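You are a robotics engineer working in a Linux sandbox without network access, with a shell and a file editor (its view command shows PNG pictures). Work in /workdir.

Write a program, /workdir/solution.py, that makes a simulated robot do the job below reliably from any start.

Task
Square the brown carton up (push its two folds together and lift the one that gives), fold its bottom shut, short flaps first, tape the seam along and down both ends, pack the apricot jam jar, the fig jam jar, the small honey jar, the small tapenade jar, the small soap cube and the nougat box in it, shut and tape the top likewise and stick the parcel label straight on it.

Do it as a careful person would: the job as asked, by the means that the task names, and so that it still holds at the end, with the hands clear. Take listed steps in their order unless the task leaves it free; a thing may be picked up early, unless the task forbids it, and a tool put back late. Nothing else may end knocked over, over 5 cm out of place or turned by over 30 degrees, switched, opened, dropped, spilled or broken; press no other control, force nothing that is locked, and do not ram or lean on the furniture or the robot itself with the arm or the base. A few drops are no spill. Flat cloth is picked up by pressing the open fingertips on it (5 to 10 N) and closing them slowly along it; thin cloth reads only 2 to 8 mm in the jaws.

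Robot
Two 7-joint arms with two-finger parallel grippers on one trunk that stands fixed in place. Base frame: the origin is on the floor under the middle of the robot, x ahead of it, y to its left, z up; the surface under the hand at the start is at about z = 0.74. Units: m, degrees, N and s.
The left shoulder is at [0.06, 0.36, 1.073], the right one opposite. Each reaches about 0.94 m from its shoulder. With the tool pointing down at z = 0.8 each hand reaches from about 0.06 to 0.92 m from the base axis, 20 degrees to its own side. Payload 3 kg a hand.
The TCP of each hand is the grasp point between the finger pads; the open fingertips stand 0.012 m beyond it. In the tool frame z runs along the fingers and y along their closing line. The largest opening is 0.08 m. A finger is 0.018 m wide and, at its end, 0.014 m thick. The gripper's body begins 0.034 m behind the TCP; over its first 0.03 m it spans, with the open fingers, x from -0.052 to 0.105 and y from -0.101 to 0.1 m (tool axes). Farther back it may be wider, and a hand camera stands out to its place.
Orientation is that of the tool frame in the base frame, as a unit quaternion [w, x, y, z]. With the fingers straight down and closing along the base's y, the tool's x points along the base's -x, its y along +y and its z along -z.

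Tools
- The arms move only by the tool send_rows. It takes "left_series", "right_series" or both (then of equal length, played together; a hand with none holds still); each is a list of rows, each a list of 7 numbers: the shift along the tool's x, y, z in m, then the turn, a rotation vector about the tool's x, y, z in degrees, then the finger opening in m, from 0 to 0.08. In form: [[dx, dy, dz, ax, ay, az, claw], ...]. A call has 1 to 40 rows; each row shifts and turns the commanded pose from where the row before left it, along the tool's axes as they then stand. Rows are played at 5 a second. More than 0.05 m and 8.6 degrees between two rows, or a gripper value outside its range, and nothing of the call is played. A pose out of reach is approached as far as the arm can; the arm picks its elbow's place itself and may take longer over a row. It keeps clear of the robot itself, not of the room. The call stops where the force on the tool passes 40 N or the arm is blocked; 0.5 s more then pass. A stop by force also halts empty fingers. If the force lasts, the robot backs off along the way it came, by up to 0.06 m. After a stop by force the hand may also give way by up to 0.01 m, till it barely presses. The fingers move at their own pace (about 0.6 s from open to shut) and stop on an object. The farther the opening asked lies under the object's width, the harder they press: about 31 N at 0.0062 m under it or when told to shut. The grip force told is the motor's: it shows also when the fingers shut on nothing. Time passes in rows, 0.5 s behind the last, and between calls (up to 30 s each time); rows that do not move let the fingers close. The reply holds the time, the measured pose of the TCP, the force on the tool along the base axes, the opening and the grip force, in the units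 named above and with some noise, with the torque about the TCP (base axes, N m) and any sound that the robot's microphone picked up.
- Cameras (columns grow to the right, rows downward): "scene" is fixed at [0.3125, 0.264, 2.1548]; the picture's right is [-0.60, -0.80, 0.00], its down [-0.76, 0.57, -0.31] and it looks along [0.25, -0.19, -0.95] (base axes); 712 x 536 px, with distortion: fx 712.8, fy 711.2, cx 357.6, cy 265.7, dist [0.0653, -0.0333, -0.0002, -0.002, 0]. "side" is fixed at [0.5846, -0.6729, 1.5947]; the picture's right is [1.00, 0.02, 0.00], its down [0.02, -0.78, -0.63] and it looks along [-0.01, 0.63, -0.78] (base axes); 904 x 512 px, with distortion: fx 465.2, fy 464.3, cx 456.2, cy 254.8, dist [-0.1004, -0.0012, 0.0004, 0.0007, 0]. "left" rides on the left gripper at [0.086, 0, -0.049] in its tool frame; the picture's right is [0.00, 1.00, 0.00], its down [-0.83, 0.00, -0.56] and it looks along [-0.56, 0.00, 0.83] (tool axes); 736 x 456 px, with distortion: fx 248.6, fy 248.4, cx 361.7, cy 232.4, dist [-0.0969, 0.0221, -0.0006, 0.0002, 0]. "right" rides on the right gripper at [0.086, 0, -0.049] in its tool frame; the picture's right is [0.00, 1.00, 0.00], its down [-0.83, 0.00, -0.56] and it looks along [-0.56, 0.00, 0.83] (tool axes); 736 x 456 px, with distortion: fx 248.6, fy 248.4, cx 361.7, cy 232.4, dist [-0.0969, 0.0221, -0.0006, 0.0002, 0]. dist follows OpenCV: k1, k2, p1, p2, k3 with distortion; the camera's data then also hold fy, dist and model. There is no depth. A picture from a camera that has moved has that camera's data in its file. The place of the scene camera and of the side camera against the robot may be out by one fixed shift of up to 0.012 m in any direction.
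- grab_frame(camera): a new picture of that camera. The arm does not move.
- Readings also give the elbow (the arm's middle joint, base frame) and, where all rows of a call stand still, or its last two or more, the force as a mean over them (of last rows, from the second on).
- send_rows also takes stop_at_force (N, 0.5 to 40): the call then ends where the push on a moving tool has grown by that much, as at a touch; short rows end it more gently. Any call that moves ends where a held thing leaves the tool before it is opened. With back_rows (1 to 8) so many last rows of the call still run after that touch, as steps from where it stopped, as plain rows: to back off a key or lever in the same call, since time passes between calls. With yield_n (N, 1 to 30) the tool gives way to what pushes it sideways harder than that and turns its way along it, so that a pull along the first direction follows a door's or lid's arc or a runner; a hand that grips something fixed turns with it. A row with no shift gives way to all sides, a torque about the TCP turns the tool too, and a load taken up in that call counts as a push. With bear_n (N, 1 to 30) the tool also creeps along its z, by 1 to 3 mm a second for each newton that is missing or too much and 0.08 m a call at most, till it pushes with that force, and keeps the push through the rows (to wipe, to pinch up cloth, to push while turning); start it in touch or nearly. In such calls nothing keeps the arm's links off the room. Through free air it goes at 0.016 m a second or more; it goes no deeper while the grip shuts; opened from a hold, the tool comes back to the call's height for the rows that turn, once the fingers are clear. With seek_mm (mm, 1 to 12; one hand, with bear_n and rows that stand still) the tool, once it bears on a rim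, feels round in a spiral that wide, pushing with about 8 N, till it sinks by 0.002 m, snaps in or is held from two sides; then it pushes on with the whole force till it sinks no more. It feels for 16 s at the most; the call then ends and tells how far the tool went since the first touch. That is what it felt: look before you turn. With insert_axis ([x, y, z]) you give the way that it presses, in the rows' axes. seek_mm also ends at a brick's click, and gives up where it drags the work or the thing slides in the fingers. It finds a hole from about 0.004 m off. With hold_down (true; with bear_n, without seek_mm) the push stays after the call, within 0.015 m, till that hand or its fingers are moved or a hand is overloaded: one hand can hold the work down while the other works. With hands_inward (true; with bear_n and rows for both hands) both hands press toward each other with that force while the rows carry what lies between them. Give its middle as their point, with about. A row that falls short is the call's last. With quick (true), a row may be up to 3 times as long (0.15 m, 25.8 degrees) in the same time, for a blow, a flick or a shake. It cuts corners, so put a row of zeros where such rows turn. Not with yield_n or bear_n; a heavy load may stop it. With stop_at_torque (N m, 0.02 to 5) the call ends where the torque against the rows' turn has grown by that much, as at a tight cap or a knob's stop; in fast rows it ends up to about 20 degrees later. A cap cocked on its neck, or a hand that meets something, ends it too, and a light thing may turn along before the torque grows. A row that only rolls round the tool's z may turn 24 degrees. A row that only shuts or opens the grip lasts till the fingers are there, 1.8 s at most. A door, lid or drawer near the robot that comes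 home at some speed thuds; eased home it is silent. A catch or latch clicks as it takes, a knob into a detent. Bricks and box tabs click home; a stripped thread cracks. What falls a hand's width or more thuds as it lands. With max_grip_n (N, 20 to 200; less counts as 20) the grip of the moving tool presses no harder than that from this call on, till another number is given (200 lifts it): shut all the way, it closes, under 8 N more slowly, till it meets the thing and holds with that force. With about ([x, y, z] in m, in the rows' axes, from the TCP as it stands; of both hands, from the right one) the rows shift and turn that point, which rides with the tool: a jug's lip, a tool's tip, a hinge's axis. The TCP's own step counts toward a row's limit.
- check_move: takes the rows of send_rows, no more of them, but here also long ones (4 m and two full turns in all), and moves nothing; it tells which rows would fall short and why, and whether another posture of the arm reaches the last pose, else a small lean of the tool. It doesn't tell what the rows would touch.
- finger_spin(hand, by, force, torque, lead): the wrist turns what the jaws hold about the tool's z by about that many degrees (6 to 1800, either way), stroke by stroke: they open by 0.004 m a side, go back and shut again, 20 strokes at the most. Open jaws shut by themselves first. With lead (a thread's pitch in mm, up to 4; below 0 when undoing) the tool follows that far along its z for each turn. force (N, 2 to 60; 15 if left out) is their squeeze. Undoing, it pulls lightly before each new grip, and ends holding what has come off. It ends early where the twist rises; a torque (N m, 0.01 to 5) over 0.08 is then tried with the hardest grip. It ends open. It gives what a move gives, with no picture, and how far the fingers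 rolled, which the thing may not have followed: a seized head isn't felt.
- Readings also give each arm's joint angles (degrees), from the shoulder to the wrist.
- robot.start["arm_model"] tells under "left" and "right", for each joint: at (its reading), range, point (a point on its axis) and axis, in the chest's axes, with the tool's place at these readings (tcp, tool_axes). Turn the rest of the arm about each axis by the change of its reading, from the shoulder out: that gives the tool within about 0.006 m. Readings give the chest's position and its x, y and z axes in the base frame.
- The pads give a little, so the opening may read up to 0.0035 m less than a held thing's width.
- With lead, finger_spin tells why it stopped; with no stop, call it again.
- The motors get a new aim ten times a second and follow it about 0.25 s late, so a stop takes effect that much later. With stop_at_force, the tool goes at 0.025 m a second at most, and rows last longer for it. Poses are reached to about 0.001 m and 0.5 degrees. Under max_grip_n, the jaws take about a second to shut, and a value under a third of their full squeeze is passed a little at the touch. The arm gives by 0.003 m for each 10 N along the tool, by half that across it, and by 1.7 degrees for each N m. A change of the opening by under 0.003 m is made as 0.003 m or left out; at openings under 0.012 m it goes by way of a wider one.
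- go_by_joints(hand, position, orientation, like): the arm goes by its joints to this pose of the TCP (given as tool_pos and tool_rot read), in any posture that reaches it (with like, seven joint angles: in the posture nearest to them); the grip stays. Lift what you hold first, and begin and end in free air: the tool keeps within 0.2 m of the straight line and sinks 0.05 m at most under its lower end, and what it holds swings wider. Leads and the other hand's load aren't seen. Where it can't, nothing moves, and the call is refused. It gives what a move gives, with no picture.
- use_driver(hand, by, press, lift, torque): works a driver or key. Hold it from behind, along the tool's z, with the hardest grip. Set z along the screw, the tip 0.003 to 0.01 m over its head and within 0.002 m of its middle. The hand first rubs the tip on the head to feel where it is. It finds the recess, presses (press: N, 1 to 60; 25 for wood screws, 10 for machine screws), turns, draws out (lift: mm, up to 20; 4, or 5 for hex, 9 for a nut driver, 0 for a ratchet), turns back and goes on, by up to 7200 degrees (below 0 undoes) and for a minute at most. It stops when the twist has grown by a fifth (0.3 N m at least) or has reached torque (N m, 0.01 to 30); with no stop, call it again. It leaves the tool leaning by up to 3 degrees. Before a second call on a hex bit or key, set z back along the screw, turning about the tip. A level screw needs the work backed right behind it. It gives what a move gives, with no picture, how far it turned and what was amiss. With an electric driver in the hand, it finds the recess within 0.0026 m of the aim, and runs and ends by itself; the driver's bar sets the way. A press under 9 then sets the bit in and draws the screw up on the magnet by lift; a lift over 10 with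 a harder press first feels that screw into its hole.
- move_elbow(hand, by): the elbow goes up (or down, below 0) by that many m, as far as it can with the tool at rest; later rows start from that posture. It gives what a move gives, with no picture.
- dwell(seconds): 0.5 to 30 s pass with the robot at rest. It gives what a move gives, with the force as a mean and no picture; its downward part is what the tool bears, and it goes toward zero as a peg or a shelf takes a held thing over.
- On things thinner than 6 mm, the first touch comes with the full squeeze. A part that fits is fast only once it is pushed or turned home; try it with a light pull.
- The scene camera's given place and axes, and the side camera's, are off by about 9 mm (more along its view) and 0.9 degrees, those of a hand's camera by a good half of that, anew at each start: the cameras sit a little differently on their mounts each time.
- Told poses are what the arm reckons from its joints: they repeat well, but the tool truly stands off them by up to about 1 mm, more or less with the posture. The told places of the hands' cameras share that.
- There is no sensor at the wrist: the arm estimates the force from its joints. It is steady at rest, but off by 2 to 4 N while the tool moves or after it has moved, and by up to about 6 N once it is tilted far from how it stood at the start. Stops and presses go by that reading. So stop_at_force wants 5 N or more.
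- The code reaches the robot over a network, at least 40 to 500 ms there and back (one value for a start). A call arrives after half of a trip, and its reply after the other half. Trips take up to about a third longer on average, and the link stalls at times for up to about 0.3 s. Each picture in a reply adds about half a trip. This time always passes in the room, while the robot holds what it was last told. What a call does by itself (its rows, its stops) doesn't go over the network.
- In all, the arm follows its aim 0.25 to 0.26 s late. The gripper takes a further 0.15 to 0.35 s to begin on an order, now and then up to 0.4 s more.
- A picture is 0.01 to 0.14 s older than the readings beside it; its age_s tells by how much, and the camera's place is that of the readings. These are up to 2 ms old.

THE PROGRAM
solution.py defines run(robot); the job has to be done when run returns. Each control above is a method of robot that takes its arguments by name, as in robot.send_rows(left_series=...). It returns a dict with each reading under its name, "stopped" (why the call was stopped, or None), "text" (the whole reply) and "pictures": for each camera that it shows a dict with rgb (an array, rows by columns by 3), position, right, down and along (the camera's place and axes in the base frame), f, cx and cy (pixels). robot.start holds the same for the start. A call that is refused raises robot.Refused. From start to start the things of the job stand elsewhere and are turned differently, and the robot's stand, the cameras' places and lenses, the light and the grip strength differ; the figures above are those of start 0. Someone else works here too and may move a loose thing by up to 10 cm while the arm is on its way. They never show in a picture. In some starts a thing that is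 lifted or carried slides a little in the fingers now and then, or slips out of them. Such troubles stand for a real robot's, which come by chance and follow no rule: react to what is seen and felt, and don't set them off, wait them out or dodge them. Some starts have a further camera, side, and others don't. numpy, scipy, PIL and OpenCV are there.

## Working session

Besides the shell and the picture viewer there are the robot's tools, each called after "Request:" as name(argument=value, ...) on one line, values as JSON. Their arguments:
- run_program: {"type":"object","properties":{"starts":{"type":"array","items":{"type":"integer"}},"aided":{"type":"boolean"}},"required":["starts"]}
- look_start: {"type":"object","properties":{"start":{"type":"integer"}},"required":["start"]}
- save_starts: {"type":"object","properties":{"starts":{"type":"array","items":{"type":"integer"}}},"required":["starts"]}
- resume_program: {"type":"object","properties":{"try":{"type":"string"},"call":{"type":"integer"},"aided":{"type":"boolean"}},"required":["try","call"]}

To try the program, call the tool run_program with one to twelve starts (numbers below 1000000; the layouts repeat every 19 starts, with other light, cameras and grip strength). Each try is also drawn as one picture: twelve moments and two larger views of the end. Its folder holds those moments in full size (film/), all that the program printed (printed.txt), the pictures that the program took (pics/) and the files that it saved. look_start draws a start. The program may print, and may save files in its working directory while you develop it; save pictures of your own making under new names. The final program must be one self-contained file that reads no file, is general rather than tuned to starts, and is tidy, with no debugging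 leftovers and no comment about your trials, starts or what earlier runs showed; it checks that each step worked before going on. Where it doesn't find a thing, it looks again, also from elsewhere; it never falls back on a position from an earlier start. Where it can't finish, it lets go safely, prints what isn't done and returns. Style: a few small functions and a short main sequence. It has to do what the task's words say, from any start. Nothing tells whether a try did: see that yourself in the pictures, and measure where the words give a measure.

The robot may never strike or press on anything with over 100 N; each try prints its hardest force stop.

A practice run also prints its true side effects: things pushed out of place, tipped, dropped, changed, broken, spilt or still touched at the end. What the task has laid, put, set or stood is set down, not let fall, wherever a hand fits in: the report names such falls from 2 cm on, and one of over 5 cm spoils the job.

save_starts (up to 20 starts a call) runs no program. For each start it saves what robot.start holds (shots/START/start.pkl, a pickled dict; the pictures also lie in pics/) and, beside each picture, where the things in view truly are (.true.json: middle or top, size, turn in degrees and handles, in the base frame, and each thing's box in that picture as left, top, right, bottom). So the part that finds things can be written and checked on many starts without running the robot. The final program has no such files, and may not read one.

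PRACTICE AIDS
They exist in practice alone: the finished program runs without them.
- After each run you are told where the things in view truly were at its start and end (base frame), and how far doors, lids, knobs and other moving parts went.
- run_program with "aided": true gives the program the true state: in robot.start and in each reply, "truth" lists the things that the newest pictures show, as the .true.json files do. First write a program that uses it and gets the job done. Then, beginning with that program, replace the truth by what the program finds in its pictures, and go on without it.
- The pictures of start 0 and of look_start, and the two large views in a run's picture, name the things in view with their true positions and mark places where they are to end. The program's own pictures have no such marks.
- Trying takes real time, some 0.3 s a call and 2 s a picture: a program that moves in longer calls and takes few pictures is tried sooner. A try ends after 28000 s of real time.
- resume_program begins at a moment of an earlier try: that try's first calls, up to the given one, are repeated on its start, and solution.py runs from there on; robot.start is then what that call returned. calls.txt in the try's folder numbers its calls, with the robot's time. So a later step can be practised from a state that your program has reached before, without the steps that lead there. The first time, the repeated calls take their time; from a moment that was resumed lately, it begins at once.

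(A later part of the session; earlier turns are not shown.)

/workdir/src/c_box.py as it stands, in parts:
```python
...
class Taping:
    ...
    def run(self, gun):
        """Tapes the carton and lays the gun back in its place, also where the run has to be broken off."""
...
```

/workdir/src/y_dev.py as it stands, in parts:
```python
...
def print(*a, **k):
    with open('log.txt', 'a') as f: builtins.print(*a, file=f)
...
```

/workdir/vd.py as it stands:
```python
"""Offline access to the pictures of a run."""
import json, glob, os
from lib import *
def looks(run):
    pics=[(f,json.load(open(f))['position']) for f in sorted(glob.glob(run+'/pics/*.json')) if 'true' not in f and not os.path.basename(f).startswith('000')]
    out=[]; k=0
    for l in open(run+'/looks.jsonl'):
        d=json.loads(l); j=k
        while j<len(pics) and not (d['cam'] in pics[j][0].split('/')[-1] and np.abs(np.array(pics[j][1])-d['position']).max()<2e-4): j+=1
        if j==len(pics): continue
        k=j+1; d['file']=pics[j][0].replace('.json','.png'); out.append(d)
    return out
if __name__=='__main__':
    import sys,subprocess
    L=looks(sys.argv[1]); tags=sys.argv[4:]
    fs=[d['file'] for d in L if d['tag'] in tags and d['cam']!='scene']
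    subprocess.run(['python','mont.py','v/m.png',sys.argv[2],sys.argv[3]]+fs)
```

```bash
cd /workdir && for s in 95 104; do echo "--- $s"; sed -n '/^== 7 /,$p' runs/067_start$s/log.txt | sed -E 's/ STATE.*//' | awk '/gun seen/{c++} c>=1 && c<=2' | cut -c1-170 | sed -E 's/\| th [0-9]+ //; s/[BFLR]B:90 //g' | head -48; done
```

```text
--- 95
   > gun seen 67,3,8 0.5987379
   >  true slip 6,1,0 grip 24.9
#322 run |r 746,-287,989 e 0,1,0 F 3,3,-6 w 21.8 BT:90 FT:89 LT:90 RT:90 in 571,-21,747 y0
#323 roll |r 770,-19,965 e -0,1,-0 F 5,1,-5 w 21.8 BT:90 FT:89 LT:90 RT:90 in 571,-21,747 y0
   > gun seen 68,9,5 0.7051159
   >  true slip 5,1,1 grip 25.0
#325 roll |r 764,-19,966 e -0,1,1 F 3,2,-5 w 21.8 BT:90 FT:89 LT:90 RT:90 in 571,-21,747 y0
#326 roll |r 753,-19,965 e -1,1,0 F 3,4,-6 w 21.8 BT:90 FT:89 LT:90 RT:90 in 571,-21,747 y0
#327 roll |r 749,-19,966 e 1,2,0 F 6,2,-7 w 22.0 BT:90 FT:89 LT:90 RT:90 in 571,-21,747 y0
#328 roll |r 748,-19,966 e 1,1,0 F 7,2,-5 w 22.0 BT:90 FT:89 LT:90 RT:90 in 571,-21,747 y0
#329 roll |r 746,-19,966 e 1,1,1 F 7,1,-7 w 22.0 BT:90 FT:89 LT:90 RT:90 in 571,-21,747 y0 NOTE ['rip']
#330 roll |r 746,-20,966 e 1,0,0 F 9,2,-6 w 22.1 BT:90 FT:89 LT:90 RT:90 in 571,-21,747 y0
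#331 roll |r 745,-20,966 e 1,1,1 F 9,2,-6 w 22.3 BT:90 FT:89 LT:90 RT:90 in 571,-21,747 y0
   > press 107,58 True
#332 roll |r 743,-20,965 e 1,0,0 F 11,2,-5 w 22.3 BT:90 FT:89 LT:90 RT:90 in 571,-21,747 y0
#333 roll |r 744,-20,966 e 1,0,0 F 8,2,-4 w 23.2 BT:90 FT:89 LT:90 RT:90 in 571,-21,747 y0
   > twist 3
#334 roll |r 744,-19,1010 e 1,1,0 F 8,3,-6 w 23.4 BT:90 FT:90 LT:90 RT:90 in 571,-21,747 y0 NOTE ['snap, rip']
#335 roll |r 742,-19,1011 e -0,2,-0 F 6,2,-7 w 22.7 BT:90 FT:90 LT:90 RT:90 in 571,-21,747 y0
#336 roll |r 738,-19,1035 e -1,1,-0 F 6,1,-6 w 22.0 BT:90 FT:89 LT:90 RT:90 in 571,-21,747 y0
#337 roll |r 729,-19,1033 e 0,1,-0 F 4,2,-4 w 22.0 BT:90 FT:89 LT:90 RT:90 in 571,-21,747 y0
#338 roll |r 728,-18,1030 e -0,2,0 F 4,-0,-3 w 22.0 BT:90 FT:89 LT:90 RT:90 in 571,-21,747 y0
#339 roll |r 729,-18,1028 e -0,2,2 F 3,2,1 w 22.0 BT:90 FT:90 LT:90 RT:90 in 571,-21,747 y0 NOTE ['rip']
#340 roll |r 729,-18,1028 e 0,2,3 F 4,2,4 w 21.8 BT:90 FT:90 LT:90 RT:90 in 571,-21,747 y0
#341 roll |r 728,-19,1027 e -0,1,3 F 5,3,5 w 21.8 BT:90 FT:90 LT:90 RT:90 in 571,-21,747 y0
   > press 87,29 False
#342 roll |r 660,-18,1032 e 1,2,3 F 4,3,2 w 21.8 BT:90 FT:90 LT:90 RT:90 in 571,-21,747 y0 NOTE ['rip, rip']
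#343 along_seam |l 552,40,853 e -2,-0,4 F 1,-1,1 BT:90 FT:90 LT:90 RT:90 in 571,-21,747 y0
#344 roll |r 363,-16,990 e 20,2,11 F 4,2,-1 w 22.3 BT:90 FT:90 LT:90 RT:90 in 571,-21,747 y0 NOTE ['rip, rip, rip, rip, rip']
#345 roll |r 342,-17,980 e -0,1,1 F 6,1,-1 w 22.3 BT:90 FT:90 LT:90 RT:90 in 571,-21,747 y0 NOTE ['rip']
#346 roll |r 265,-16,904 e -0,2,-0 F 2,2,-4 w 21.8 BT:90 FT:90 LT:90 RT:90 in 571,-21,747 y0
Trouble: the tape has torn
#347 run |r 265,-16,1068 e -1,2,0 F 5,2,-6 w 21.8 BT:90 FT:90 LT:90 RT:90 in 571,-21,747 y0 NOTE ['snap']
#348 run |r 656,-198,1068 e -0,2,1 F 2,2,-6 w 21.8 BT:90 FT:90 LT:90 RT:90 in 571,-21,747 y0
#349 run |r 698,-290,993 e -1,2,0 F 3,2,-6 w 21.8 BT:90 FT:90 LT:90 RT:90 in 571,-21,747 y0
#350 run |r 639,-284,950 e -1,2,0 F 3,1,-8 w 21.8 BT:90 FT:90 LT:90 RT:90 in 571,-21,747 y0
#351 run |r 586,-285,893 e -1,2,0 F 2,1,-6 w 21.8 BT:90 FT:90 LT:90 RT:90 in 571,-21,747 y0
#352 run |r 559,-294,803 e -1,2,0 F 1,2,-6 w 22.0 BT:90 FT:90 LT:90 RT:90 in 571,-21,747 y0
#353 run |r 562,-298,770 e -1,2,0 F 3,1,-4 w 22.0 BT:90 FT:90 LT:90 RT:90 in 571,-21,747 y0
#354 run |r 562,-298,770 e -1,2,1 F 1,1,2 BT:90 FT:90 LT:90 RT:90 in 571,-21,747 y0
#355 run |r 562,-298,920 e -1,3,1 F -0,1,-0 BT:90 FT:90 LT:90 RT:90 in 571,-21,747 y0
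#356 park |l 447,281,1083 e -3,1,3 F -1,1,0 BT:90 LT:90 RT:90 in 571,-21,747 y0
#357 find |r 580,-285,981 e -1,3,1 F 2,0,-1 BT:90 LT:90 RT:90 in 571,-21,747 y0
   > 358 find tape gun 611,-283,-3 n0 true 608,-284,769 y-4 t0 [0.83] 3s
#359 park |l 531,182,1052 e -2,1,2 F 1,0,1 |r 532,-216,1050 e -1,3,0 F 2,1,1 BT:90 FT:90 LT:90 RT:90 in 571,-21,747 y0
   > 361 see_carton 571,-20,-0 (90, 90, 52, 52) BT:90 FT:90 LT:90 RT:90 in 571,-21,747 y0 [0.45, 0.49] 1s
   > left 106,103,158,154,162,156,149,147,144,150,152,151,142,158
   > right 92,91,116,91,145,102,154,112,155,140,160,146,165,148
--- 104
   > gun seen 55,-13,-13 0.8406043
   >  true slip 6,0,0 grip 34.8
#355 run |r 746,-309,990 e -0,0,0 F -0,-1,-2 w 21.8 BT:90 FT:90 LT:90 RT:90 in 570,-22,747 y-1
#356 roll |r 770,-23,965 e -0,1,-0 F 0,-1,-4 w 21.8 BT:90 FT:90 LT:90 RT:90 in 570,-22,747 y-1
   > gun seen 35,7,-16 0.7818098
   >  true slip 6,1,1 grip 34.4
#358 roll |r 764,-25,968 e -0,2,0 F 0,-1,-4 w 21.8 BT:90 FT:90 LT:90 RT:90 in 570,-22,747 y-1
#359 roll |r 754,-25,968 e 0,1,1 F -0,1,-2 w 21.8 BT:90 FT:90 LT:90 RT:90 in 570,-22,747 y-1
#360 roll |r 750,-25,968 e 0,1,1 F 2,-1,-2 w 21.8 BT:90 FT:90 LT:90 RT:90 in 570,-22,747 y-1
#361 roll |r 748,-25,968 e 1,1,1 F 2,-1,-2 w 21.8 BT:90 FT:90 LT:90 RT:90 in 570,-22,747 y-1
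#362 roll |r 747,-25,968 e 1,1,1 F 4,-1,-2 w 21.8 BT:90 FT:90 LT:90 RT:90 in 570,-22,747 y-1 NOTE ['rip']
#363 roll |r 746,-25,968 e 1,1,1 F 5,-1,-3 w 22.1 BT:90 FT:90 LT:90 RT:90 in 570,-22,747 y-1
   > press 94,64 False
#364 roll |r 746,-25,968 e 2,1,1 F 6,-1,-3 w 22.1 BT:90 FT:90 LT:90 RT:90 in 570,-22,747 y-1
   > twist 0
#365 roll |r 745,-25,1012 e 1,1,0 F 4,-0,-4 w 22.1 BT:90 FT:90 LT:90 RT:90 in 570,-22,747 y-1 NOTE ['rip']
#366 roll |r 745,-25,1012 e 1,1,0 F 4,-0,-4 w 22.1 BT:90 FT:90 LT:90 RT:90 in 570,-22,747 y-1
#367 roll |r 740,-24,1036 e 0,1,1 F -1,1,-2 w 21.8 BT:90 FT:90 LT:90 RT:90 in 570,-22,747 y-1
#368 roll |r 730,-24,1034 e -0,2,1 F -2,0,-3 w 21.8 BT:90 FT:90 LT:90 RT:90 in 570,-22,747 y-1
#369 roll |r 730,-24,1032 e -0,2,0 F -2,1,-3 w 21.8 BT:90 FT:90 LT:90 RT:90 in 570,-22,747 y-1
#370 roll |r 730,-24,1030 e -0,2,0 F -2,2,-2 w 21.8 BT:90 FT:90 LT:90 RT:90 in 570,-22,747 y-1
#371 roll |r 729,-24,1028 e -1,2,1 F -1,2,-2 w 21.8 BT:90 FT:90 LT:90 RT:90 in 570,-22,747 y-1
#372 roll |r 729,-24,1027 e -1,2,1 F -1,2,-0 w 21.8 BT:90 FT:90 LT:90 RT:90 in 570,-22,747 y-1
#373 roll |r 730,-24,1026 e -0,2,2 F -0,1,3 w 21.8 BT:90 FT:90 LT:90 RT:90 in 570,-22,747 y-1 NOTE ['rip']
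#374 roll |r 730,-24,1026 e -0,2,2 F -0,1,6 w 21.8 BT:90 FT:90 LT:90 RT:90 in 570,-22,747 y-1
   > press 100,28 False
#375 roll |r 660,-23,1031 e 0,1,3 F 1,-1,5 w 21.8 BT:90 FT:90 LT:90 RT:90 in 570,-22,747 y-1 NOTE ['rip, rip']
#376 along_seam |l 554,37,852 e 0,-1,3 F -3,1,7 BT:90 FT:90 LT:90 RT:90 in 570,-22,747 y-1
#377 roll |r 363,-18,990 e 21,2,13 F -2,-1,4 w 21.8 BT:90 FT:90 LT:90 RT:90 in 570,-22,747 y-1 NOTE ['rip, rip, rip, rip, rip']
#378 roll |r 342,-17,979 e 0,2,1 F -1,-0,5 w 22.1 BT:90 FT:90 LT:90 RT:90 in 570,-22,747 y-1 NOTE ['rip']
#379 roll |r 265,-16,905 e -0,2,1 F -1,-0,-2 w 21.8 BT:90 FT:90 LT:90 RT:90 in 570,-22,747 y-1
#380 roll |r 270,-16,905 e 0,2,-0 F -2,1,-1 w 21.8 BT:90 FT:90 LT:90 RT:90 in 570,-22,747 y-1
#381 down_near_wall |l 699,-16,833 e 1,-1,1 F 0,2,-2 w 0.0 BT:90 FT:90 RT:90 in 570,-22,747 y-1
#382 down_near_wall |l 691,-16,832 e 2,-1,1 F -1,2,-1 w 0.0 BT:90 FT:90 RT:90 in 570,-22,747 y-1
#383 roll |r 277,-17,904 e 0,2,-0 F -1,3,-4 w 21.8 BT:90 FT:90 RT:90 in 570,-22,747 y-1
#384 roll |r 279,-16,905 e -0,2,0 F -1,1,-3 w 21.8 BT:90 FT:90 RT:90 in 570,-22,747 y-1
#385 roll |r 282,-16,905 e -0,2,0 F -3,2,-3 w 21.8 BT:90 FT:90 RT:90 in 570,-22,747 y-1
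#386 roll |r 283,-17,905 e -2,2,0 F -3,1,0 w 21.8 BT:90 FT:90 RT:90 in 572,-22,747 y-1 NOTE ['rip']
#387 roll |r 285,-16,905 e -2,2,0 F -4,0,-1 w 21.8 BT:90 FT:90 RT:90 in 573,-22,747 y-1
#388 roll |r 287,-16,905 e -2,2,0 F -6,1,-1 w 21.8 BT:90 FT:90 RT:90 in 575,-22,747 y-1
#389 roll |r 287,-16,905 e -2,2,0 F -6,1,-2 w 21.8 BT:90 FT:90 RT:90 in 575,-22,747 y-1
   > press 120,23 False
#390 roll |r 288,-16,858 e -2,2,-0 F -7,-1,-2 w 21.8 BT:90 FT:90 RT:90 in 575,-22,747 y-1 NOTE ['rip, snap, rip']
#391 roll |r 382,-18,959 e -2,2,-0 F -7,-3,-2 w 22.1 BT:90 FT:90 RT:90 in 575,-22,747 y-1 NOTE ['rip, snap']
#392 roll |r 366,-148,978 e -0,1,0 F 2,1,-4 w 22.1 BT:90 FT:90 RT:90 in 574,-22,747 y-1
#393 down_near_wall |l 527,199,1039 e 1,-1,1 F 1,2,-2 BT:90 FT:90 LT:90 in 574,-22,747 y-1
#394 run |r 697,-311,994 e -0,2,2 F -2,-2,-1 w 21.8 | BT:90 FT:90 LT:90 RT:90 in 574,-22,747 y-1
#395 run |r 637,-303,952 e 0,1,1 F -2,1,-4 w 21.8 BT:90 FT:90 LT:90 in 574,-22,747 y-1
```

```bash
cd /workdir && cat > SN <<'E'
#!/usr/bin/env python3
# SN run...: the sounds of each tape run in short
import sys,re
for r in sys.argv[1:]:
    print('---',r); line=''
    for l in open(f'runs/{r}/log.txt',errors='ignore'):
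        if l.startswith('== '): 
            if line: print(line); line=''
            if l[3] in '37': print(l[:30].strip())
        m=re.match(r'#(\d+) (\w+) \|r (\d+),(-?\d+),(\d+).*NOTE \[(.*?)\]',l)
        if m and m[2] in('roll','run'):
            s=m[6].replace("'",'').replace('rip','r').replace('snap','S').replace(', ','')
            line+=f' {m[3]},{m[5]}:{s}' if 'S' in s or len(s)>6 else ' '+s
        if 'true slip' in l and line.count('g')==0: line+=' g'+l.split()[-1]
        if '> twist' in l: line+=' tw'+l.split()[-1]
        if '> press' in l: line+=' p'+l.split()[-2]
        if l.startswith('Trouble'): line+=' !'+l[9:30].strip()
        if re.match(r'   > (left|right) ',l):
            v=list(map(int,l.split()[-1].split(','))); line+=f' {l.split()[1][0].upper()}{min(v)}..{max(v)}'
            if len(v)==6 and 'right' in l: print(line); line=''
    print(line)
E
chmod +x SN; ./SN 067_start{95,96,102,103,104,105} 064_start44 | cut -c1-250
```

```text
--- 067_start95
== 3 shut and tape the bottom
 g24.7 p112,53 tw9 r r p97,33 rr rrrrr r r p99,33 r 404,1029:S L99..171 R80..162 L43..47 R132..137
== 7 shut and tape the top t=6
 g24.9 r p107,58 tw3 744,1010:Sr r p87,29 rr rrrrr r !the tape has torn 265,1068:S L103..162 R91..165 L0..1 R120..128
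 g25.4 r p107,48 tw3 743,1010:Sr r p91,28 rr rrrrr r !the tape has torn 263,1068:S L90..163 R86..166 L-1..1 R117..122
 g24.4 r p92,47 tw3 744,1009:Sr r p62,28 rr rrrrr r !the tape has torn 264,1066:S L101..166 R82..170 L-1..1 R119..124
 g24.9 r p80,54 tw6 744,1010:Sr r p70,34 rr rrrrr r !the tape has torn 259,1068:S L106..162 R90..160 L0..1 R126..131
 g25.6 r p59,61 tw3 745,1009:Sr r p72,26 rr rrrrr r !the tape has torn 262,1067:S L89..158 R92..175 L-1..1 R127..132
 g24.9 r p98,58 tw9 742,1011:Sr r p86,29 rr rrrrr r !the tape has torn 260,1068:S L98..161 R90..160 L-1..0 R121..124

--- 067_start96
== 3 shut and tape the bottom
 g28.0 p108,60 tw0 r r p81,29 rr rrrrrr r p120,21 r 412,1027:S L132..151 R130..158 L58..63 R103..108
== 7 shut and tape the top t=7
 g27.8 r p102,59 tw15 743,1011:Sr r p89,31 rr rrrrr r !the tape has torn 258,1074:S L137..150 R146..160 L0..2 R120..128
 g28.2 r p94,65 tw0 743,1010:Sr r p75,27 rr rrrrr r !the tape has torn 265,1066:S L134..146 R145..159 L0..2 R111..119
 g28.2 r p130,50 tw9 740,1011:Sr r p94,31 rr rrrrr r !the tape has torn 259,1072:S L131..146 R144..157 L0..2 R111..120
 g28.1 746,967:rSr p126,59 tw3 741,1011:Sr r p92,31 rr rrrrr r !the tape has torn 264,1068:S L131..156 R137..158 L-1..2 R119..128
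 g27.8 r p130,49 tw3 740,1010:Sr r p75,25 rr rrrrr r !the tape has torn 263,1069:S L128..152 R143..158 L0..2 R117..128
 g27.7 r p111,59 tw9 742,1009:Sr r p73,29 rr rrrrr r !the tape has torn 261,1070:S L127..144 R140..155 L0..2 R120..126

--- 067_start102
== 3 shut and tape the bottom
 g28.0 p130,47 tw6 r r p75,32 rr rrrrrr r p92,34 r 416,1029:S L139..146 R157..165 L60..64 R103..108
 !the fingers did not f
== 7 shut and tape the top t=6
 g28.5 r p130,50 tw3 739,1012:Sr r p92,30 rr rrrrr r !the tape has torn 260,1070:S L141..151 R154..163 L1..1 R95..103
 g28.0 r p75,64 tw0 r r p109,34 rr rrrrr r r p81,38 282,859:rSr 376,960:rS L146..157 R165..171 L56..61 R96..102

--- 067_start103
== 3 shut and tape the bottom
 g34.9 p103,65 tw0 r r p79,26 rr rrrrr r r p95,34 r 397,1026:S L107..165 R125..153 L52..58 R98..108
== 7 shut and tape the top t=7
 g34.4 r p78,64 tw0 744,1010:Sr r p70,28 rr rrrrr r !the tape has torn 264,1066:S L94..165 R135..154 L-1..0 R95..100
 g34.6 !stopped in row 16 (ri !stopped in row 13 (ri L114..179 R129..154 L-1..1 R88..95
 g34.9 r p73,61 tw0 745,1010:Sr r p74,31 rr rrrrrr !the tape has torn 263,1067:S L137..170 R139..162 L-1..1 R95..99
 g35.0 r p71,58 tw0 745,1010:Sr r p69,25 rr rrrrrr !the tape has torn 263,1068:S L135..167 R139..162 L-1..1 R95..100
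 g35.4 r p82,61 tw0 744,1010:Sr r p72,32 rr rrrrr r !the tape has torn 266,1067:S L104..169 R135..157 L-1..1 R97..103
 g35.6 r p130,62 tw0 r r p122,31 rr rrrrr r r p91,35 283,859:rSr 378,961:rS L107..170 R141..167 L56..63 R91..98

--- 067_start104
== 3 shut and tape the bottom
 g34.9 p60,61 tw0 r r p88,29 rr rrrrrr r p115,36 r 405,1027:S L99..175 R91..171 L45..48 R127..137
 !stopped in row 8 (lef
== 7 shut and tape the top t=7
 g34.8 r p94,64 tw0 r r p100,28 rr rrrrr r r p120,23 288,858:rSr 382,959:rS L92..150 R85..173 L39..41 R125..132

--- 067_start105
== 3 shut and tape the bottom
 g43.2 p42,59 tw0 r r p38,25 rr rrrrrr r p72,32 r 416,1024:S L135..144 R132..152 L78..82 R79..89
 !a pose was out of rea
== 7 shut and tape the top t=7
 g43.1 p34,62 tw0 !no tape is heard comi L-7..13 R-2..11 L1..2 R-3..5
 g43.3 r p68,65 tw0 745,1005:Sr r p10,27 rr rrrrrr !the tape has torn 268,1062:S L135..144 R141..154 L-1..1 R77..85
 g42.9 r r r p130,42 tw18 734,1038:S p130,2 r r rr !the tape has torn 258,1074:S
--- 064_start44
== 3 shut and tape the bottom
 g38.3 p94,62 r r p0,25 rr rrrrr r r p46,38 r 419,1022:S
== 7 pack the small honey jar
 g37.8 r p68,63 748,1012:Sr r p0,30 rr rrrrrr r p47,34 287,856:rSr 379,953:rS
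```

```bash
cd /workdir && cat pk.py mont.py | head -40; python - <<'E'
import json
for s in (104,95):
    L=[json.loads(l) for l in open(f'runs/067_start{s}/looks.jsonl')]
    print(s,[(i,l['cam'][0],l['call']) for i,l in enumerate(L) if l['tag']=='is_taped'][:8])
E
ls runs/067_start104/pics | tail -5; ls runs/067_start104
```

```text
# pk.py run tag[,tag] [first last] -> files
import sys
from vd import looks
for a in sys.argv[1:]:
    r,tag,*sl=a.split(':'); L=[d['file'] for d in looks('runs/'+r) if d['tag'] in tag.split(',')]
    print(*(L[int(sl[0]):int(sl[1]) if sl[1] else None] if sl else L))
import sys,glob
from lib import *
# usage: mont.py out ncols scale files...
out,n,sc=sys.argv[1],int(sys.argv[2]),float(sys.argv[3])
ims=[]
for f in sys.argv[4:]:
    im=cv2.imread(f); 
    ims.append((f,im))
h=int(456*sc); w=int(736*sc); o=[]
for f,im in ims:
    k=min(h/im.shape[0],w/im.shape[1]); im=cv2.resize(im,None,fx=k,fy=k,interpolation=cv2.INTER_AREA if k<1 else cv2.INTER_CUBIC)
    c=np.zeros((h,w,3),np.uint8); c[:im.shape[0],:im.shape[1]]=im[:h,:w]
    cv2.putText(c,f.split('/')[-1][:-4],(5,18),0,0.6,(0,255,0),2); o.append(c)
cv2.imwrite(out,grid(o,n))
104 [(45, 'l', 171), (46, 'r', 172), (99, 'l', 408), (100, 'r', 409)]
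95 [(41, 'l', 166), (42, 'r', 167), (84, 'l', 363), (85, 'r', 364), (93, 'l', 423), (94, 'r', 424), (102, 'l', 482), (103, 'r', 483)]
487_left.png
494_left.json
494_left.png
495_right.json
495_right.png
calls.txt
film
film.png
log.txt
looks.jsonl
pics
printed.txt
solution.py
```

```bash
cd /workdir && python - <<'E'
import cv2,numpy as np,subprocess
fs=subprocess.check_output('python pk.py 067_start104:is_taped:0:4 067_start95:is_taped:0:4',shell=True,text=True).split()
print(fs)
E
python mont.py m.png 2 0.9 $(python pk.py 067_start104:is_taped:0:4 067_start95:is_taped:2:4)
```

```text
['runs/067_start104/pics/202_left.png', 'runs/067_start104/pics/203_right.png', 'runs/067_start104/pics/455_left.png', 'runs/067_start104/pics/456_right.png', 'runs/067_start95/pics/199_left.png', 'runs/067_start95/pics/200_right.png', 'runs/067_start95/pics/410_left.png', 'runs/067_start95/pics/411_right.png']
```

View /workdir/m.png

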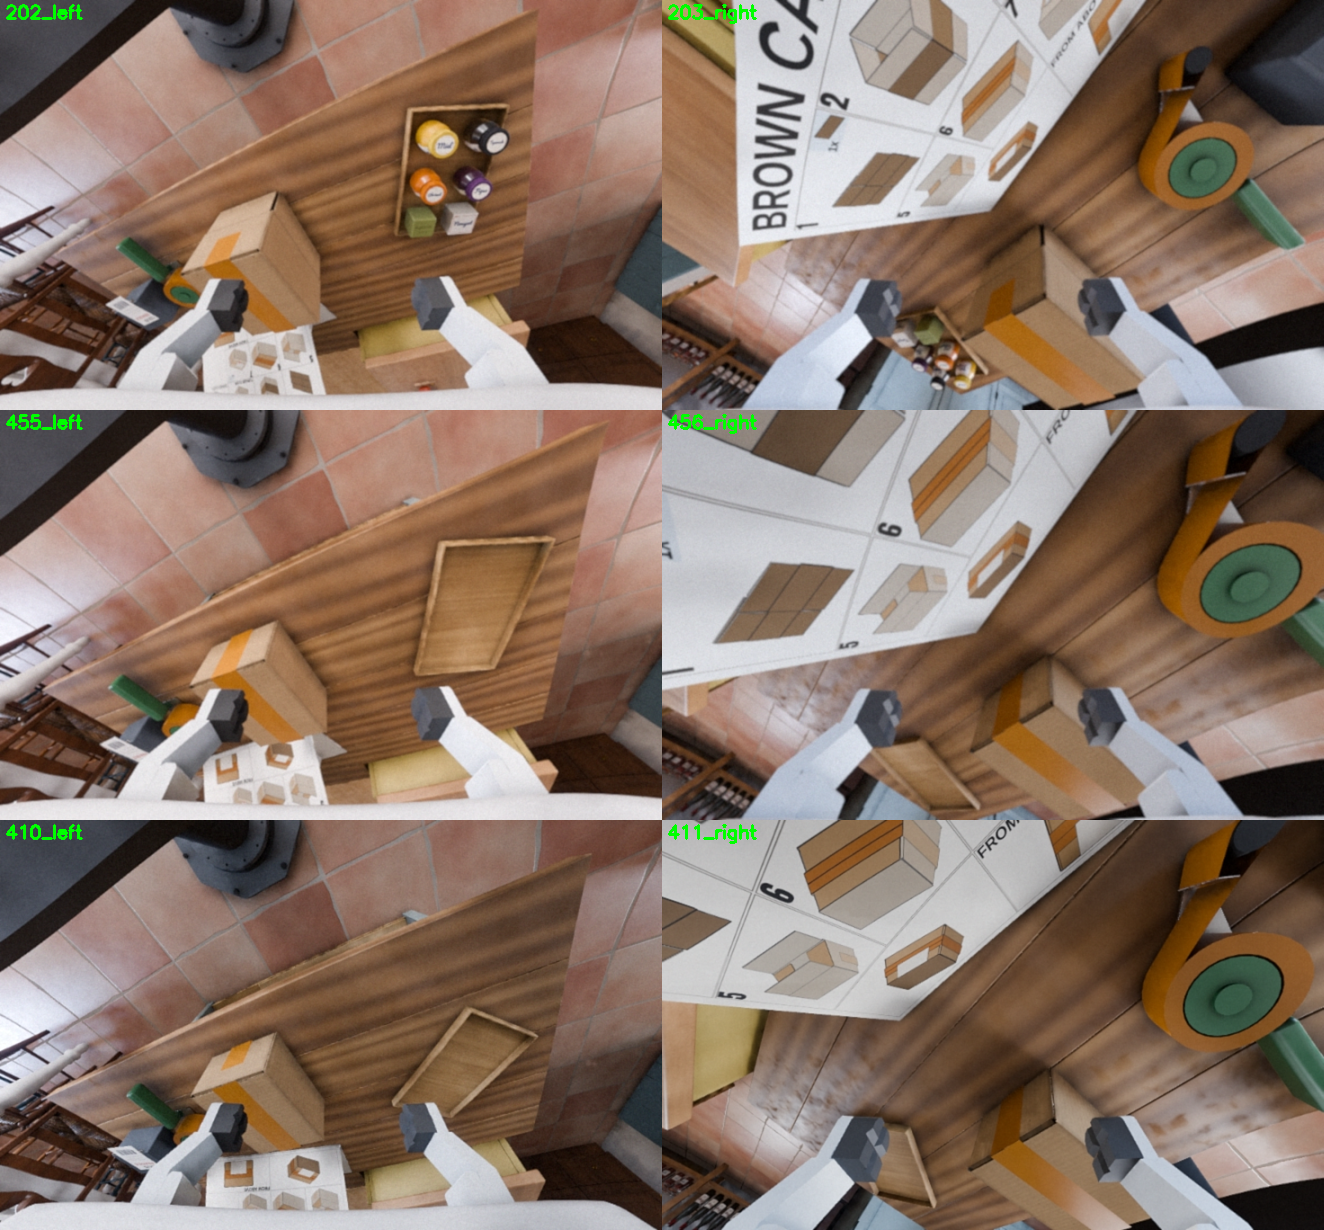

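```bash
cd /workdir && python - <<'E'
import cv2,numpy as np,json
from vd import looks
best=[]
for s in (104,102,95,96):
    for d in looks(f'runs/067_start{s}'):
        if d['tag']=='calibrate':
            im=cv2.imread(d['file']); hsv=cv2.cvtColor(im,cv2.COLOR_BGR2HSV)
            best.append((((hsv[:380,:,1]<25)&(hsv[:380,:,2]>150)).sum(),d['file']))
best.sort(reverse=True); print(best[:4])
E
ls *.png | head -50; python mont.py m.png 1 1.6 start0/pics/000_side.png
```

```text
[(np.int64(69868), 'runs/067_start104/pics/008_right.png'), (np.int64(61662), 'runs/067_start104/pics/011_right.png'), (np.int64(57306), 'runs/067_start95/pics/008_right.png'), (np.int64(50189), 'runs/067_start104/pics/018_right.png')]
m.png
```

```bash
cd /workdir && for s in 98 100 105; do echo "--- $s"; sed -n '/^== 4 /,/^== 5/p' runs/067_start$s/log.txt | sed -E 's/ STATE.*//; s/\| th [0-9]+ //; s/[BFLR]B:90 //g' | cut -c1-230 | head -34; done
```

```text
--- 98
== 4 turn the carton over t=390.8
#167 tip_over |l 523,104,952 e -1,-1,1 F -1,-2,-1 |r 512,-178,951 e 2,3,0 F -2,-4,0 in 602,-43,900 y177
#168 tip_over |r 510,-182,950 e 1,-1,-1 F -2,-1,0 in 602,-43,900 y177
#169 tip_over |l 521,56,893 e 0,-1,2 F -0,-1,0 |r 512,-133,891 e 0,1,0 F -2,-3,-1 in 602,-43,900 y177
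#170 tip_over |l 521,44,892 e 1,3,1 F 0,8,0 |r 513,-122,890 e 1,-4,-1 F -3,-11,3 in 602,-42,900 y177
#171 tip_over |l 606,32,948 e 1,2,1 F -1,6,-2 |r 606,-133,946 e 1,-3,-2 F -3,-6,-2 in 592,-47,863 y-163
#172 tip_over |l 604,48,928 e -1,-0,1 F -1,-1,-1 |r 606,-148,928 e 1,0,0 F -4,2,1 in 581,-47,843 y-90
#173 tip_over |l 580,93,1023 e -0,-0,1 F 0,-3,-0 |r 580,-193,1021 e -0,0,-1 F -1,-1,0 in 581,-47,843 y-90
#174 park |l 530,149,1116 e -0,-1,2 F 1,1,-1 |r 530,-250,1115 e 0,0,0 F -2,-0,-0 in 581,-47,843 y-90
   > 176 see_carton 539,-47,-0 on end in 581,-47,843 y-90 [0.41, 0.19] 1s
#177 park |l 449,280,1082 e -1,-1,2 F 0,-0,-1 in 581,-47,843 y-90
#178 stand_up |r 397,-45,945 e 0,1,0 F -2,-2,-1 in 581,-47,843 y-90
#179 stand_up |r 417,-46,945 e -30,1,0 F -1,-2,1 in 581,-47,843 y-90 NOTE ["right hand out of reach, approached as far as the arm can: row 2 (row 2: the arm would meet the robot's body; short by 0.005 m and 0.0 degrees)"]
Trouble: a pose was out of reach
#180 let_go |l 450,279,1082 e -0,0,0 F 1,-0,-1 in 581,-47,843 y-90
#181 let_go |l 449,280,1212 e -1,1,0 F 1,-2,-2 in 581,-47,843 y-90
#182 let_go |r 417,-46,945 e 0,-0,0 F -1,-2,1 in 581,-47,843 y-90
#183 let_go |r 377,-46,1035 e -0,-1,0 F 1,-2,-0 in 581,-47,843 y-90
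#184 park |l 529,151,1116 e -1,1,1 F 1,-0,-1 |r 529,-250,1115 e -1,0,-0 F 1,1,-0 in 581,-47,843 y-90
   > 186 see_carton 539,-47,-0 on end in 581,-47,843 y-90 [0.13, 0.44] 1s
#187 park |l 450,280,1080 e 0,0,0 F 0,-1,-1 in 581,-47,843 y-90
#188 stand_up |r 396,-47,945 e -1,0,0 F -2,0,3 in 581,-47,843 y-90
#189 stand_up |r 416,-47,944 e -31,1,-1 F -3,-1,-0 in 581,-47,843 y-90 NOTE ["right hand out of reach, approached as far as the arm can: row 2 (row 2: the arm would meet the robot's body; short by 0.006 m and 0.0 degrees)"]
Trouble: a pose was out of reach
#190 let_go |l 450,281,1081 e -0,1,0 F -0,-1,-2 in 581,-47,843 y-90
#191 let_go |l 450,281,1211 e -1,1,0 F 0,-2,-2 in 581,-47,843 y-90
#192 let_go |r 415,-47,944 e -0,-0,0 F -2,-1,1 in 581,-47,843 y-90
#193 let_go |r 375,-46,1035 e -0,0,0 F -3,-1,-1 in 581,-47,843 y-90
#194 park |l 529,150,1115 e -1,-1,-0 F 0,-2,-1 |r 530,-250,1116 e 0,-0,0 F -1,-0,-2 in 581,-47,843 y-90
   > 196 see_carton 538,-47,-0 on end in 581,-47,843 y-90 [0.13, 0.43] 1s
#197 park |l 449,280,1080 e -1,-0,-0 F 1,-2,0 in 581,-47,843 y-90
#198 stand_up |r 396,-46,945 e -0,0,0 F -2,-1,-1 in 581,-47,843 y-90
#199 stand_up |r 415,-46,945 e -32,1,-0 F -4,-3,0 in 581,-47,843 y-90 NOTE ["right hand out of reach, approached as far as the arm can: row 2 (row 2: the arm would meet the robot's body; short by 0.006 m and 0.0 degrees)"]
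Trouble: a pose was out of reach
--- 100
== 4 turn the carton over t=490.8
#226 tip_over |l 531,133,953 e -0,-1,2 F 2,1,-1 |r 511,-153,951 e 1,-1,-0 F 2,2,-1 in 605,-16,900 y176
#227 tip_over |l 531,134,951 e -0,-0,-0 F 2,-0,-0 in 605,-16,900 y176
#228 tip_over |r 510,-152,951 e -0,0,-0 F 1,2,1 in 605,-16,900 y176
#229 tip_over |l 527,86,891 e -1,-0,-0 F -0,0,-1 |r 514,-104,892 e -0,0,1 F 2,0,-0 in 605,-16,900 y176
#230 tip_over |l 528,74,891 e 1,4,-0 F 0,11,-1 |r 516,-92,890 e 1,-4,-1 F -2,-11,-0 in 606,-15,900 y176
#231 tip_over |l 606,63,947 e 1,4,-1 F -1,9,1 |r 605,-103,947 e 0,-4,-1 F 2,-9,0 in 587,-17,863 y-159
#232 tip_over |l 605,78,928 e 0,-0,-0 F -0,-3,1 |r 604,-118,928 e -0,1,0 F 2,2,-1 in 586,-21,843 y92
#233 tip_over |l 581,123,1022 e 1,-0,-0 F -1,-1,0 |r 581,-163,1022 e 1,0,0 F 2,0,-0 in 586,-21,843 y92
#234 park |l 530,180,1115 e 0,-0,-0 F 1,1,-0 |r 531,-220,1115 e 1,-0,0 F 4,0,1 in 586,-21,843 y92
#235 park |l 530,180,1115 e 1,-0,-0 F -1,0,2 in 586,-21,843 y92
   > 237 see_carton 543,-22,1 on end in 586,-21,843 y92 [0.36, 0.18] 1s
#238 park |l 450,280,1080 e 0,0,0 F 2,-1,1 in 586,-21,843 y92
#239 stand_up |r 402,-24,946 e 1,0,0 F 2,-0,-3 in 586,-21,843 y92
#240 stand_up |r 415,-23,945 e -36,0,-0 F 1,1,-3 in 586,-21,843 y92 NOTE ["right hand out of reach, approached as far as the arm can: row 2 (row 2: the arm would meet the robot's body; short by 0.013 m and 0.0 degrees)"]
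Trouble: a pose was out of reach
#241 let_go |l 450,280,1080 e 0,0,0 F 0,0,0 in 586,-21,843 y92
#242 let_go |l 450,280,1210 e 0,1,0 F -0,-0,-2 in 586,-21,843 y92
#243 let_go |r 415,-23,945 e -0,0,0 F 1,1,-3 in 586,-21,843 y92
#244 let_go |r 374,-25,1036 e -1,-1,1 F 3,-1,-4 in 586,-21,843 y92
#245 park |l 530,180,1117 e -0,0,2 F -1,2,-0 |r 530,-220,1116 e -0,-0,1 F 2,0,1 in 586,-21,843 y92
   > 247 see_carton 544,-22,1 on end in 586,-21,843 y92 [0.14, 0.4] 1s
#248 park |l 449,280,1081 e -1,0,1 F 0,-2,-1 in 586,-21,843 y92
#249 stand_up |r 401,-25,945 e -1,-0,0 F 2,2,-2 in 586,-21,843 y92
#250 stand_up |r 412,-25,945 e -40,-1,0 F 1,-0,-2 in 586,-21,843 y92 NOTE ["right hand out of reach, approached as far as the arm can: row 2 (row 2: the arm would meet the robot's body; short by 0.013 m and 0.0 degrees)"]
Trouble: a pose was out of reach
#251 let_go |l 450,280,1082 e -0,-0,0 F -0,-1,-2 in 586,-21,843 y92
#252 let_go |l 450,280,1211 e -0,-0,-0 F 0,-0,-2 in 586,-21,843 y92
#253 let_go |r 412,-25,945 e -0,0,0 F 1,-1,-2 in 586,-21,843 y92
#254 let_go |r 372,-24,1036 e -0,1,0 F 1,0,-3 in 586,-21,843 y92
#255 park |l 530,180,1114 e -0,-0,-1 F 1,-0,0 |r 530,-218,1116 e 0,2,1 F 3,1,1 in 586,-21,843 y92
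   > 257 see_carton 544,-22,1 on end in 586,-21,843 y92 [0.14, 0.38] 1s
#258 park |l 450,279,1079 e -0,-1,-1 F -0,-2,-0 in 586,-21,843 y92
#259 stand_up |r 401,-23,945 e -0,0,-0 F 3,-0,-1 in 586,-21,843 y92
--- 105
== 4 turn the carton over t=403.7
#164 tip_over |l 528,134,952 e 1,-0,1 F 1,1,-1 |r 516,-151,949 e -0,1,-2 F -1,2,-2 in 609,-14,900 y178
#165 tip_over |l 528,135,951 e 0,0,0 F 3,0,-3 in 609,-14,900 y178
#166 tip_over |r 516,-152,950 e 0,0,-1 F -0,0,-1 in 609,-14,900 y178
#167 tip_over |l 526,87,891 e 0,0,-0 F 1,0,-3 |r 518,-104,892 e 0,-0,1 F -1,1,-2 in 609,-14,900 y178
#168 tip_over |l 526,74,891 e 1,3,-0 F 2,11,-2 |r 519,-91,890 e 1,-3,-1 F -1,-7,-1 in 609,-13,900 y177
#169 tip_over |l 605,64,948 e 1,-0,-0 F -0,1,-1 |r 605,-94,947 e 0,0,-0 F 2,-0,2 in 591,-6,842 y-85
#170 tip_over |l 607,82,939 e 3,-1,12 F 0,2,27 w 25.4 |r 605,-114,928 e 0,-0,1 F -1,1,2 in 589,2,848 y93
#171 tip_over |l 582,129,1022 e 2,0,-0 F 0,1,0 |r 582,-158,1021 e 2,1,-1 F 0,1,1 in 592,2,842 y-79
#172 park |l 530,185,1115 e -0,-0,-0 F 2,-0,-0 |r 530,-214,1115 e 0,1,0 F 2,1,1 in 592,2,842 y-79
#173 park |l 530,185,1115 e 0,-0,-0 F 0,-1,1 in 592,2,842 y-79
   > 175 see_carton 550,-6,11 on end in 592,2,842 y-79 [0.36, 0.19] 1s
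#176 park |l 450,280,1080 e -0,-0,0 F 0,-1,-2 in 592,2,842 y-79
#177 stand_up |r 412,-33,945 e 0,1,-0 F -0,1,-3 in 592,2,842 y-79
#178 stand_up |r 425,-29,945 e -35,-6,-0 F -2,0,-2 in 592,2,842 y-79 NOTE ["right hand out of reach, approached as far as the arm can: row 2 (row 2: the arm would meet the robot's body; short by 0.011 m and 0.0 degrees)"]
Trouble: a pose was out of reach
#179 let_go |l 450,280,1080 e 0,0,0 F -0,1,-1 in 592,2,842 y-79
#180 let_go |l 450,280,1210 e -0,-0,0 F 1,0,-3 in 592,2,842 y-79
#181 let_go |r 425,-30,945 e 0,0,0 F -1,1,-3 in 592,2,842 y-79
#182 let_go |r 386,-38,1034 e -0,-0,-1 F 1,1,-2 in 592,2,842 y-79
#183 park |l 530,185,1114 e 0,-0,-0 F 1,1,-2 |r 530,-214,1115 e 0,0,0 F -0,-1,0 in 592,2,842 y-79
#184 park |r 530,-214,1114 e 0,0,-1 F -1,1,2 in 592,2,842 y-79
   > 186 see_carton 550,-6,11 on end in 592,2,842 y-79 [0.14, 0.39] 1s
#187 park |l 450,279,1080 e 0,-1,-0 F 2,0,-0 in 592,2,842 y-79
#188 stand_up |r 410,-34,944 e -0,0,-1 F -0,1,-2 in 592,2,842 y-79
#189 stand_up |r 460,-24,945 e -0,0,-0 F -2,0,-3 in 592,2,842 y-79
#190 pinch_card |r 460,-24,947 e -0,0,2 F -1,0,2 w 2.6 in 593,2,842 y-80
#191 stand_up |r 671,-14,901 e -0,1,-0 F 0,1,-2 w 2.6 RT:-4 in 576,-11,755 y-2
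#192 stand_up |r 672,-14,884 e 1,1,3 F 1,2,7 w 2.6 in 568,-12,747 y-2
#193 stand_up |r 672,-14,884 e 1,1,3 F 1,1,2 in 569,-12,747 y-2
#194 stand_up |r 672,-14,962 e 0,0,0 F 2,1,-1 in 569,-12,747 y-2
#195 park |l 530,186,1115 e 0,1,-0 F -2,1,-0 |r 529,-214,1115 e -1,1,-0 F -0,1,-0  in 569,-12,747 y-2
   > 197 see_carton 567,-11,-0 (0, 0, 0, 0)  in 569,-12,747 y-2 [0.49, 0.21] 1s
#198 bend_pair |l 570,36,903 e 3,4,-2 F -2,12,3 |r 568,-57,904 e 1,-3,-1 F 2,-12,-1  in 569,-12,747 y-2
```

```bash
cd /workdir && for s in 95 96 97 99 101 102 103 104 106; do echo "--- $s: $(sed -n '/^== 4 /,/^== 5/p' runs/067_start$s/log.txt | grep -E "on end|stand_up|park \|r" | sed -E 's/ STATE.*//; s/\| th [0-9]+ //; s/[BFLR]B:90 //g; s/ F .*//' | cut -c1-60 | head -5 | tr '\n' ';')"; done; sed -n '174,180p' runs/067_start98/calls.txt | cut -c1-300; cat kin.py | head -60
```

```text
--- 95:    > 182 see_carton 558,-14,7 on end in 600,-9,843 y-83 [0.4;#184 stand_up |r 417,-32,946 e 0,1,0;#185 stand_up |r 467,-26,945 e 0,0,-0;#187 stand_up |r 672,-20,902 e 0,0,0;#188 stand_up |r 672,-19,881 e 0,1,-0;
--- 96:    > 192 see_carton 545,-30,0 on end in 587,-30,843 y-90 [0.;#194 stand_up |r 403,-30,946 e 0,1,1;#195 stand_up |r 453,-31,946 e 1,0,0;#197 stand_up |r 672,-29,902 e 1,1,0;#198 stand_up |r 672,-29,882 e 1,1,1;
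--- 97:    > 177 see_carton 564,-7,-9 on end in 606,-14,843 y-99 [0.;#179 stand_up |r 424,15,944 e 0,-0,-1;#180 stand_up |r 473,8,945 e -0,0,-0;#182 stand_up |r 671,-10,901 e -0,0,-0;#183 stand_up |r 672,-10,882 e 0,0,0;
--- 99:    > 169 see_carton 544,-22,1 on end in 587,-20,843 y-88 [0.;#171 stand_up |r 402,-24,945 e 0,1,-0;#172 stand_up |r 453,-24,945 e 0,0,0;#174 stand_up |r 671,-19,902 e -0,1,0;#175 stand_up |r 672,-19,882 e 0,1,0;
--- 101:    > 177 see_carton 546,-80,1 on end in 588,-80,843 y91 [0.4;#179 stand_up |r 404,-80,945 e 1,1,0;#180 stand_up |r 454,-80,945 e 1,1,-0;#182 stand_up |r 672,-80,902 e 1,0,0;#183 stand_up |r 672,-80,882 e 0,-0,1;
--- 102:    > 177 see_carton 563,-32,-5 on end in 604,-35,842 y-95 [0;#179 stand_up |r 422,-18,945 e 1,1,0;#180 stand_up |r 471,-23,945 e 0,0,-0;#182 stand_up |r 671,-19,902 e -0,1,0;#183 stand_up |r 672,-20,882 e 0,0,0;
--- 103:    > 174 see_carton 564,-26,8 on end in 606,-19,843 y-82 [0.;#176 stand_up |r 424,-45,945 e 1,1,-0;#177 stand_up |r 473,-38,945 e 0,1,-0;#179 stand_up |r 671,-19,902 e -0,1,1;#180 stand_up |r 672,-20,882 e 0,0,0;
--- 104:    > 186 see_carton 545,-19,1 on end in 587,-19,842 y-90 [0.;#188 stand_up |r 403,-21,946 e 0,1,1;#189 stand_up |r 454,-20,945 e 0,1,0;#191 stand_up |r 672,-20,901 e 0,-0,-0;#192 stand_up |r 672,-20,882 e 0,0,1;
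--- 106:    > 247 see_carton 549,-21,0 on end in 592,-19,842 y-90 [0.;#249 stand_up |r 408,-21,945 e 1,0,-0;#250 stand_up |r 458,-21,945 e 0,0,-0;#252 stand_up |r 671,-19,902 e -0,1,0;#253 stand_up |r 672,-19,882 e 0,1,0;
174 416.8 s send_rows
175 416.9 s grab_frame
176 417.1 s grab_frame
177 419.9 s send_rows
178 425.4 s send_rows
179 426.4 s send_rows
180 427.9 s send_rows
import numpy as np, pickle
from base import *
_m = pickle.load(open('shots/0/start.pkl','rb'))['arm_model']
CH = V(0,0,1.073)
def _rod(a, t):
    K = np.array([[0,-a[2],a[1]],[a[2],0,-a[0]],[-a[1],a[0],0]]); return np.eye(3)+np.sin(t)*K+(1-np.cos(t))*K@K
def fk(h, q):
    m = _m[h]; R = np.eye(3); t = CH.copy(); ax=[]; pt=[]
    for i in range(7):
        a = unit(m['axis'][i]); p = np.array(m['point'][i]); ax.append(R@a); pt.append(R@p+t)
        Ri = _rod(a, np.radians(q[i]-m['at'][i])); t = t + R@(p-Ri@p); R = R@Ri
    return R@np.array(m['tcp'])+t, R@np.array(m['tool_axes']).T, np.array(ax), np.array(pt)
def ik(h, p, R, q0, it=60, centre=0.05):
    lim = np.array(_m[h]['range']); q = np.array(q0, float); mid = lim.mean(1); half=(lim[:,1]-lim[:,0])/2
    for k in range(it):
        P, Q, ax, pt = fk(h, q)
        e = np.r_[p-P, 0.3*Rot.from_matrix(R@Q.T).as_rotvec()]
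        J = np.vstack([np.cross(ax, P-pt).T, 0.3*ax.T])
        Ji = J.T@np.linalg.inv(J@J.T+1e-4*np.eye(6))
        s=(q-mid)/half
        dq = Ji@e + (np.eye(7)-Ji@J)@(-centre*(s**5*4+0.2*s))*(k<it-8)
        dq *= min(1, 0.3/np.abs(dq).max()); q = np.clip(q+np.degrees(dq), lim[:,0], lim[:,1])
    return q, np.linalg.norm(e)
def margin(h,q):
    lim = np.array(_m[h]['range']); return np.minimum(q-lim[:,0], lim[:,1]-q).min()
def postures(h,p,R,n=20):
    lim = np.array(_m[h]['range']); rng=np.random.default_rng(0); out=[]
    for i in range(n):
        q0=rng.uniform(lim[:,0],lim[:,1]); q0[:3]=rng.uniform(-50,50,3)
        q,e=ik(h,p,R,q0,150)
        if e<2e-3 and all(np.abs(q-o).max()>25 for o in out): out.append(q)
    for q in out: print(h, q.round(), 'margin %.0f'%margin(h,q), 'elbow', fk(h,q)[3][3].round(2))
    return out
```

```bash
cd /workdir && python mont.py m.png 2 1.0 runs/067_start104/pics/008_right.png runs/067_start104/pics/011_right.png
```

```text
(no output)
```

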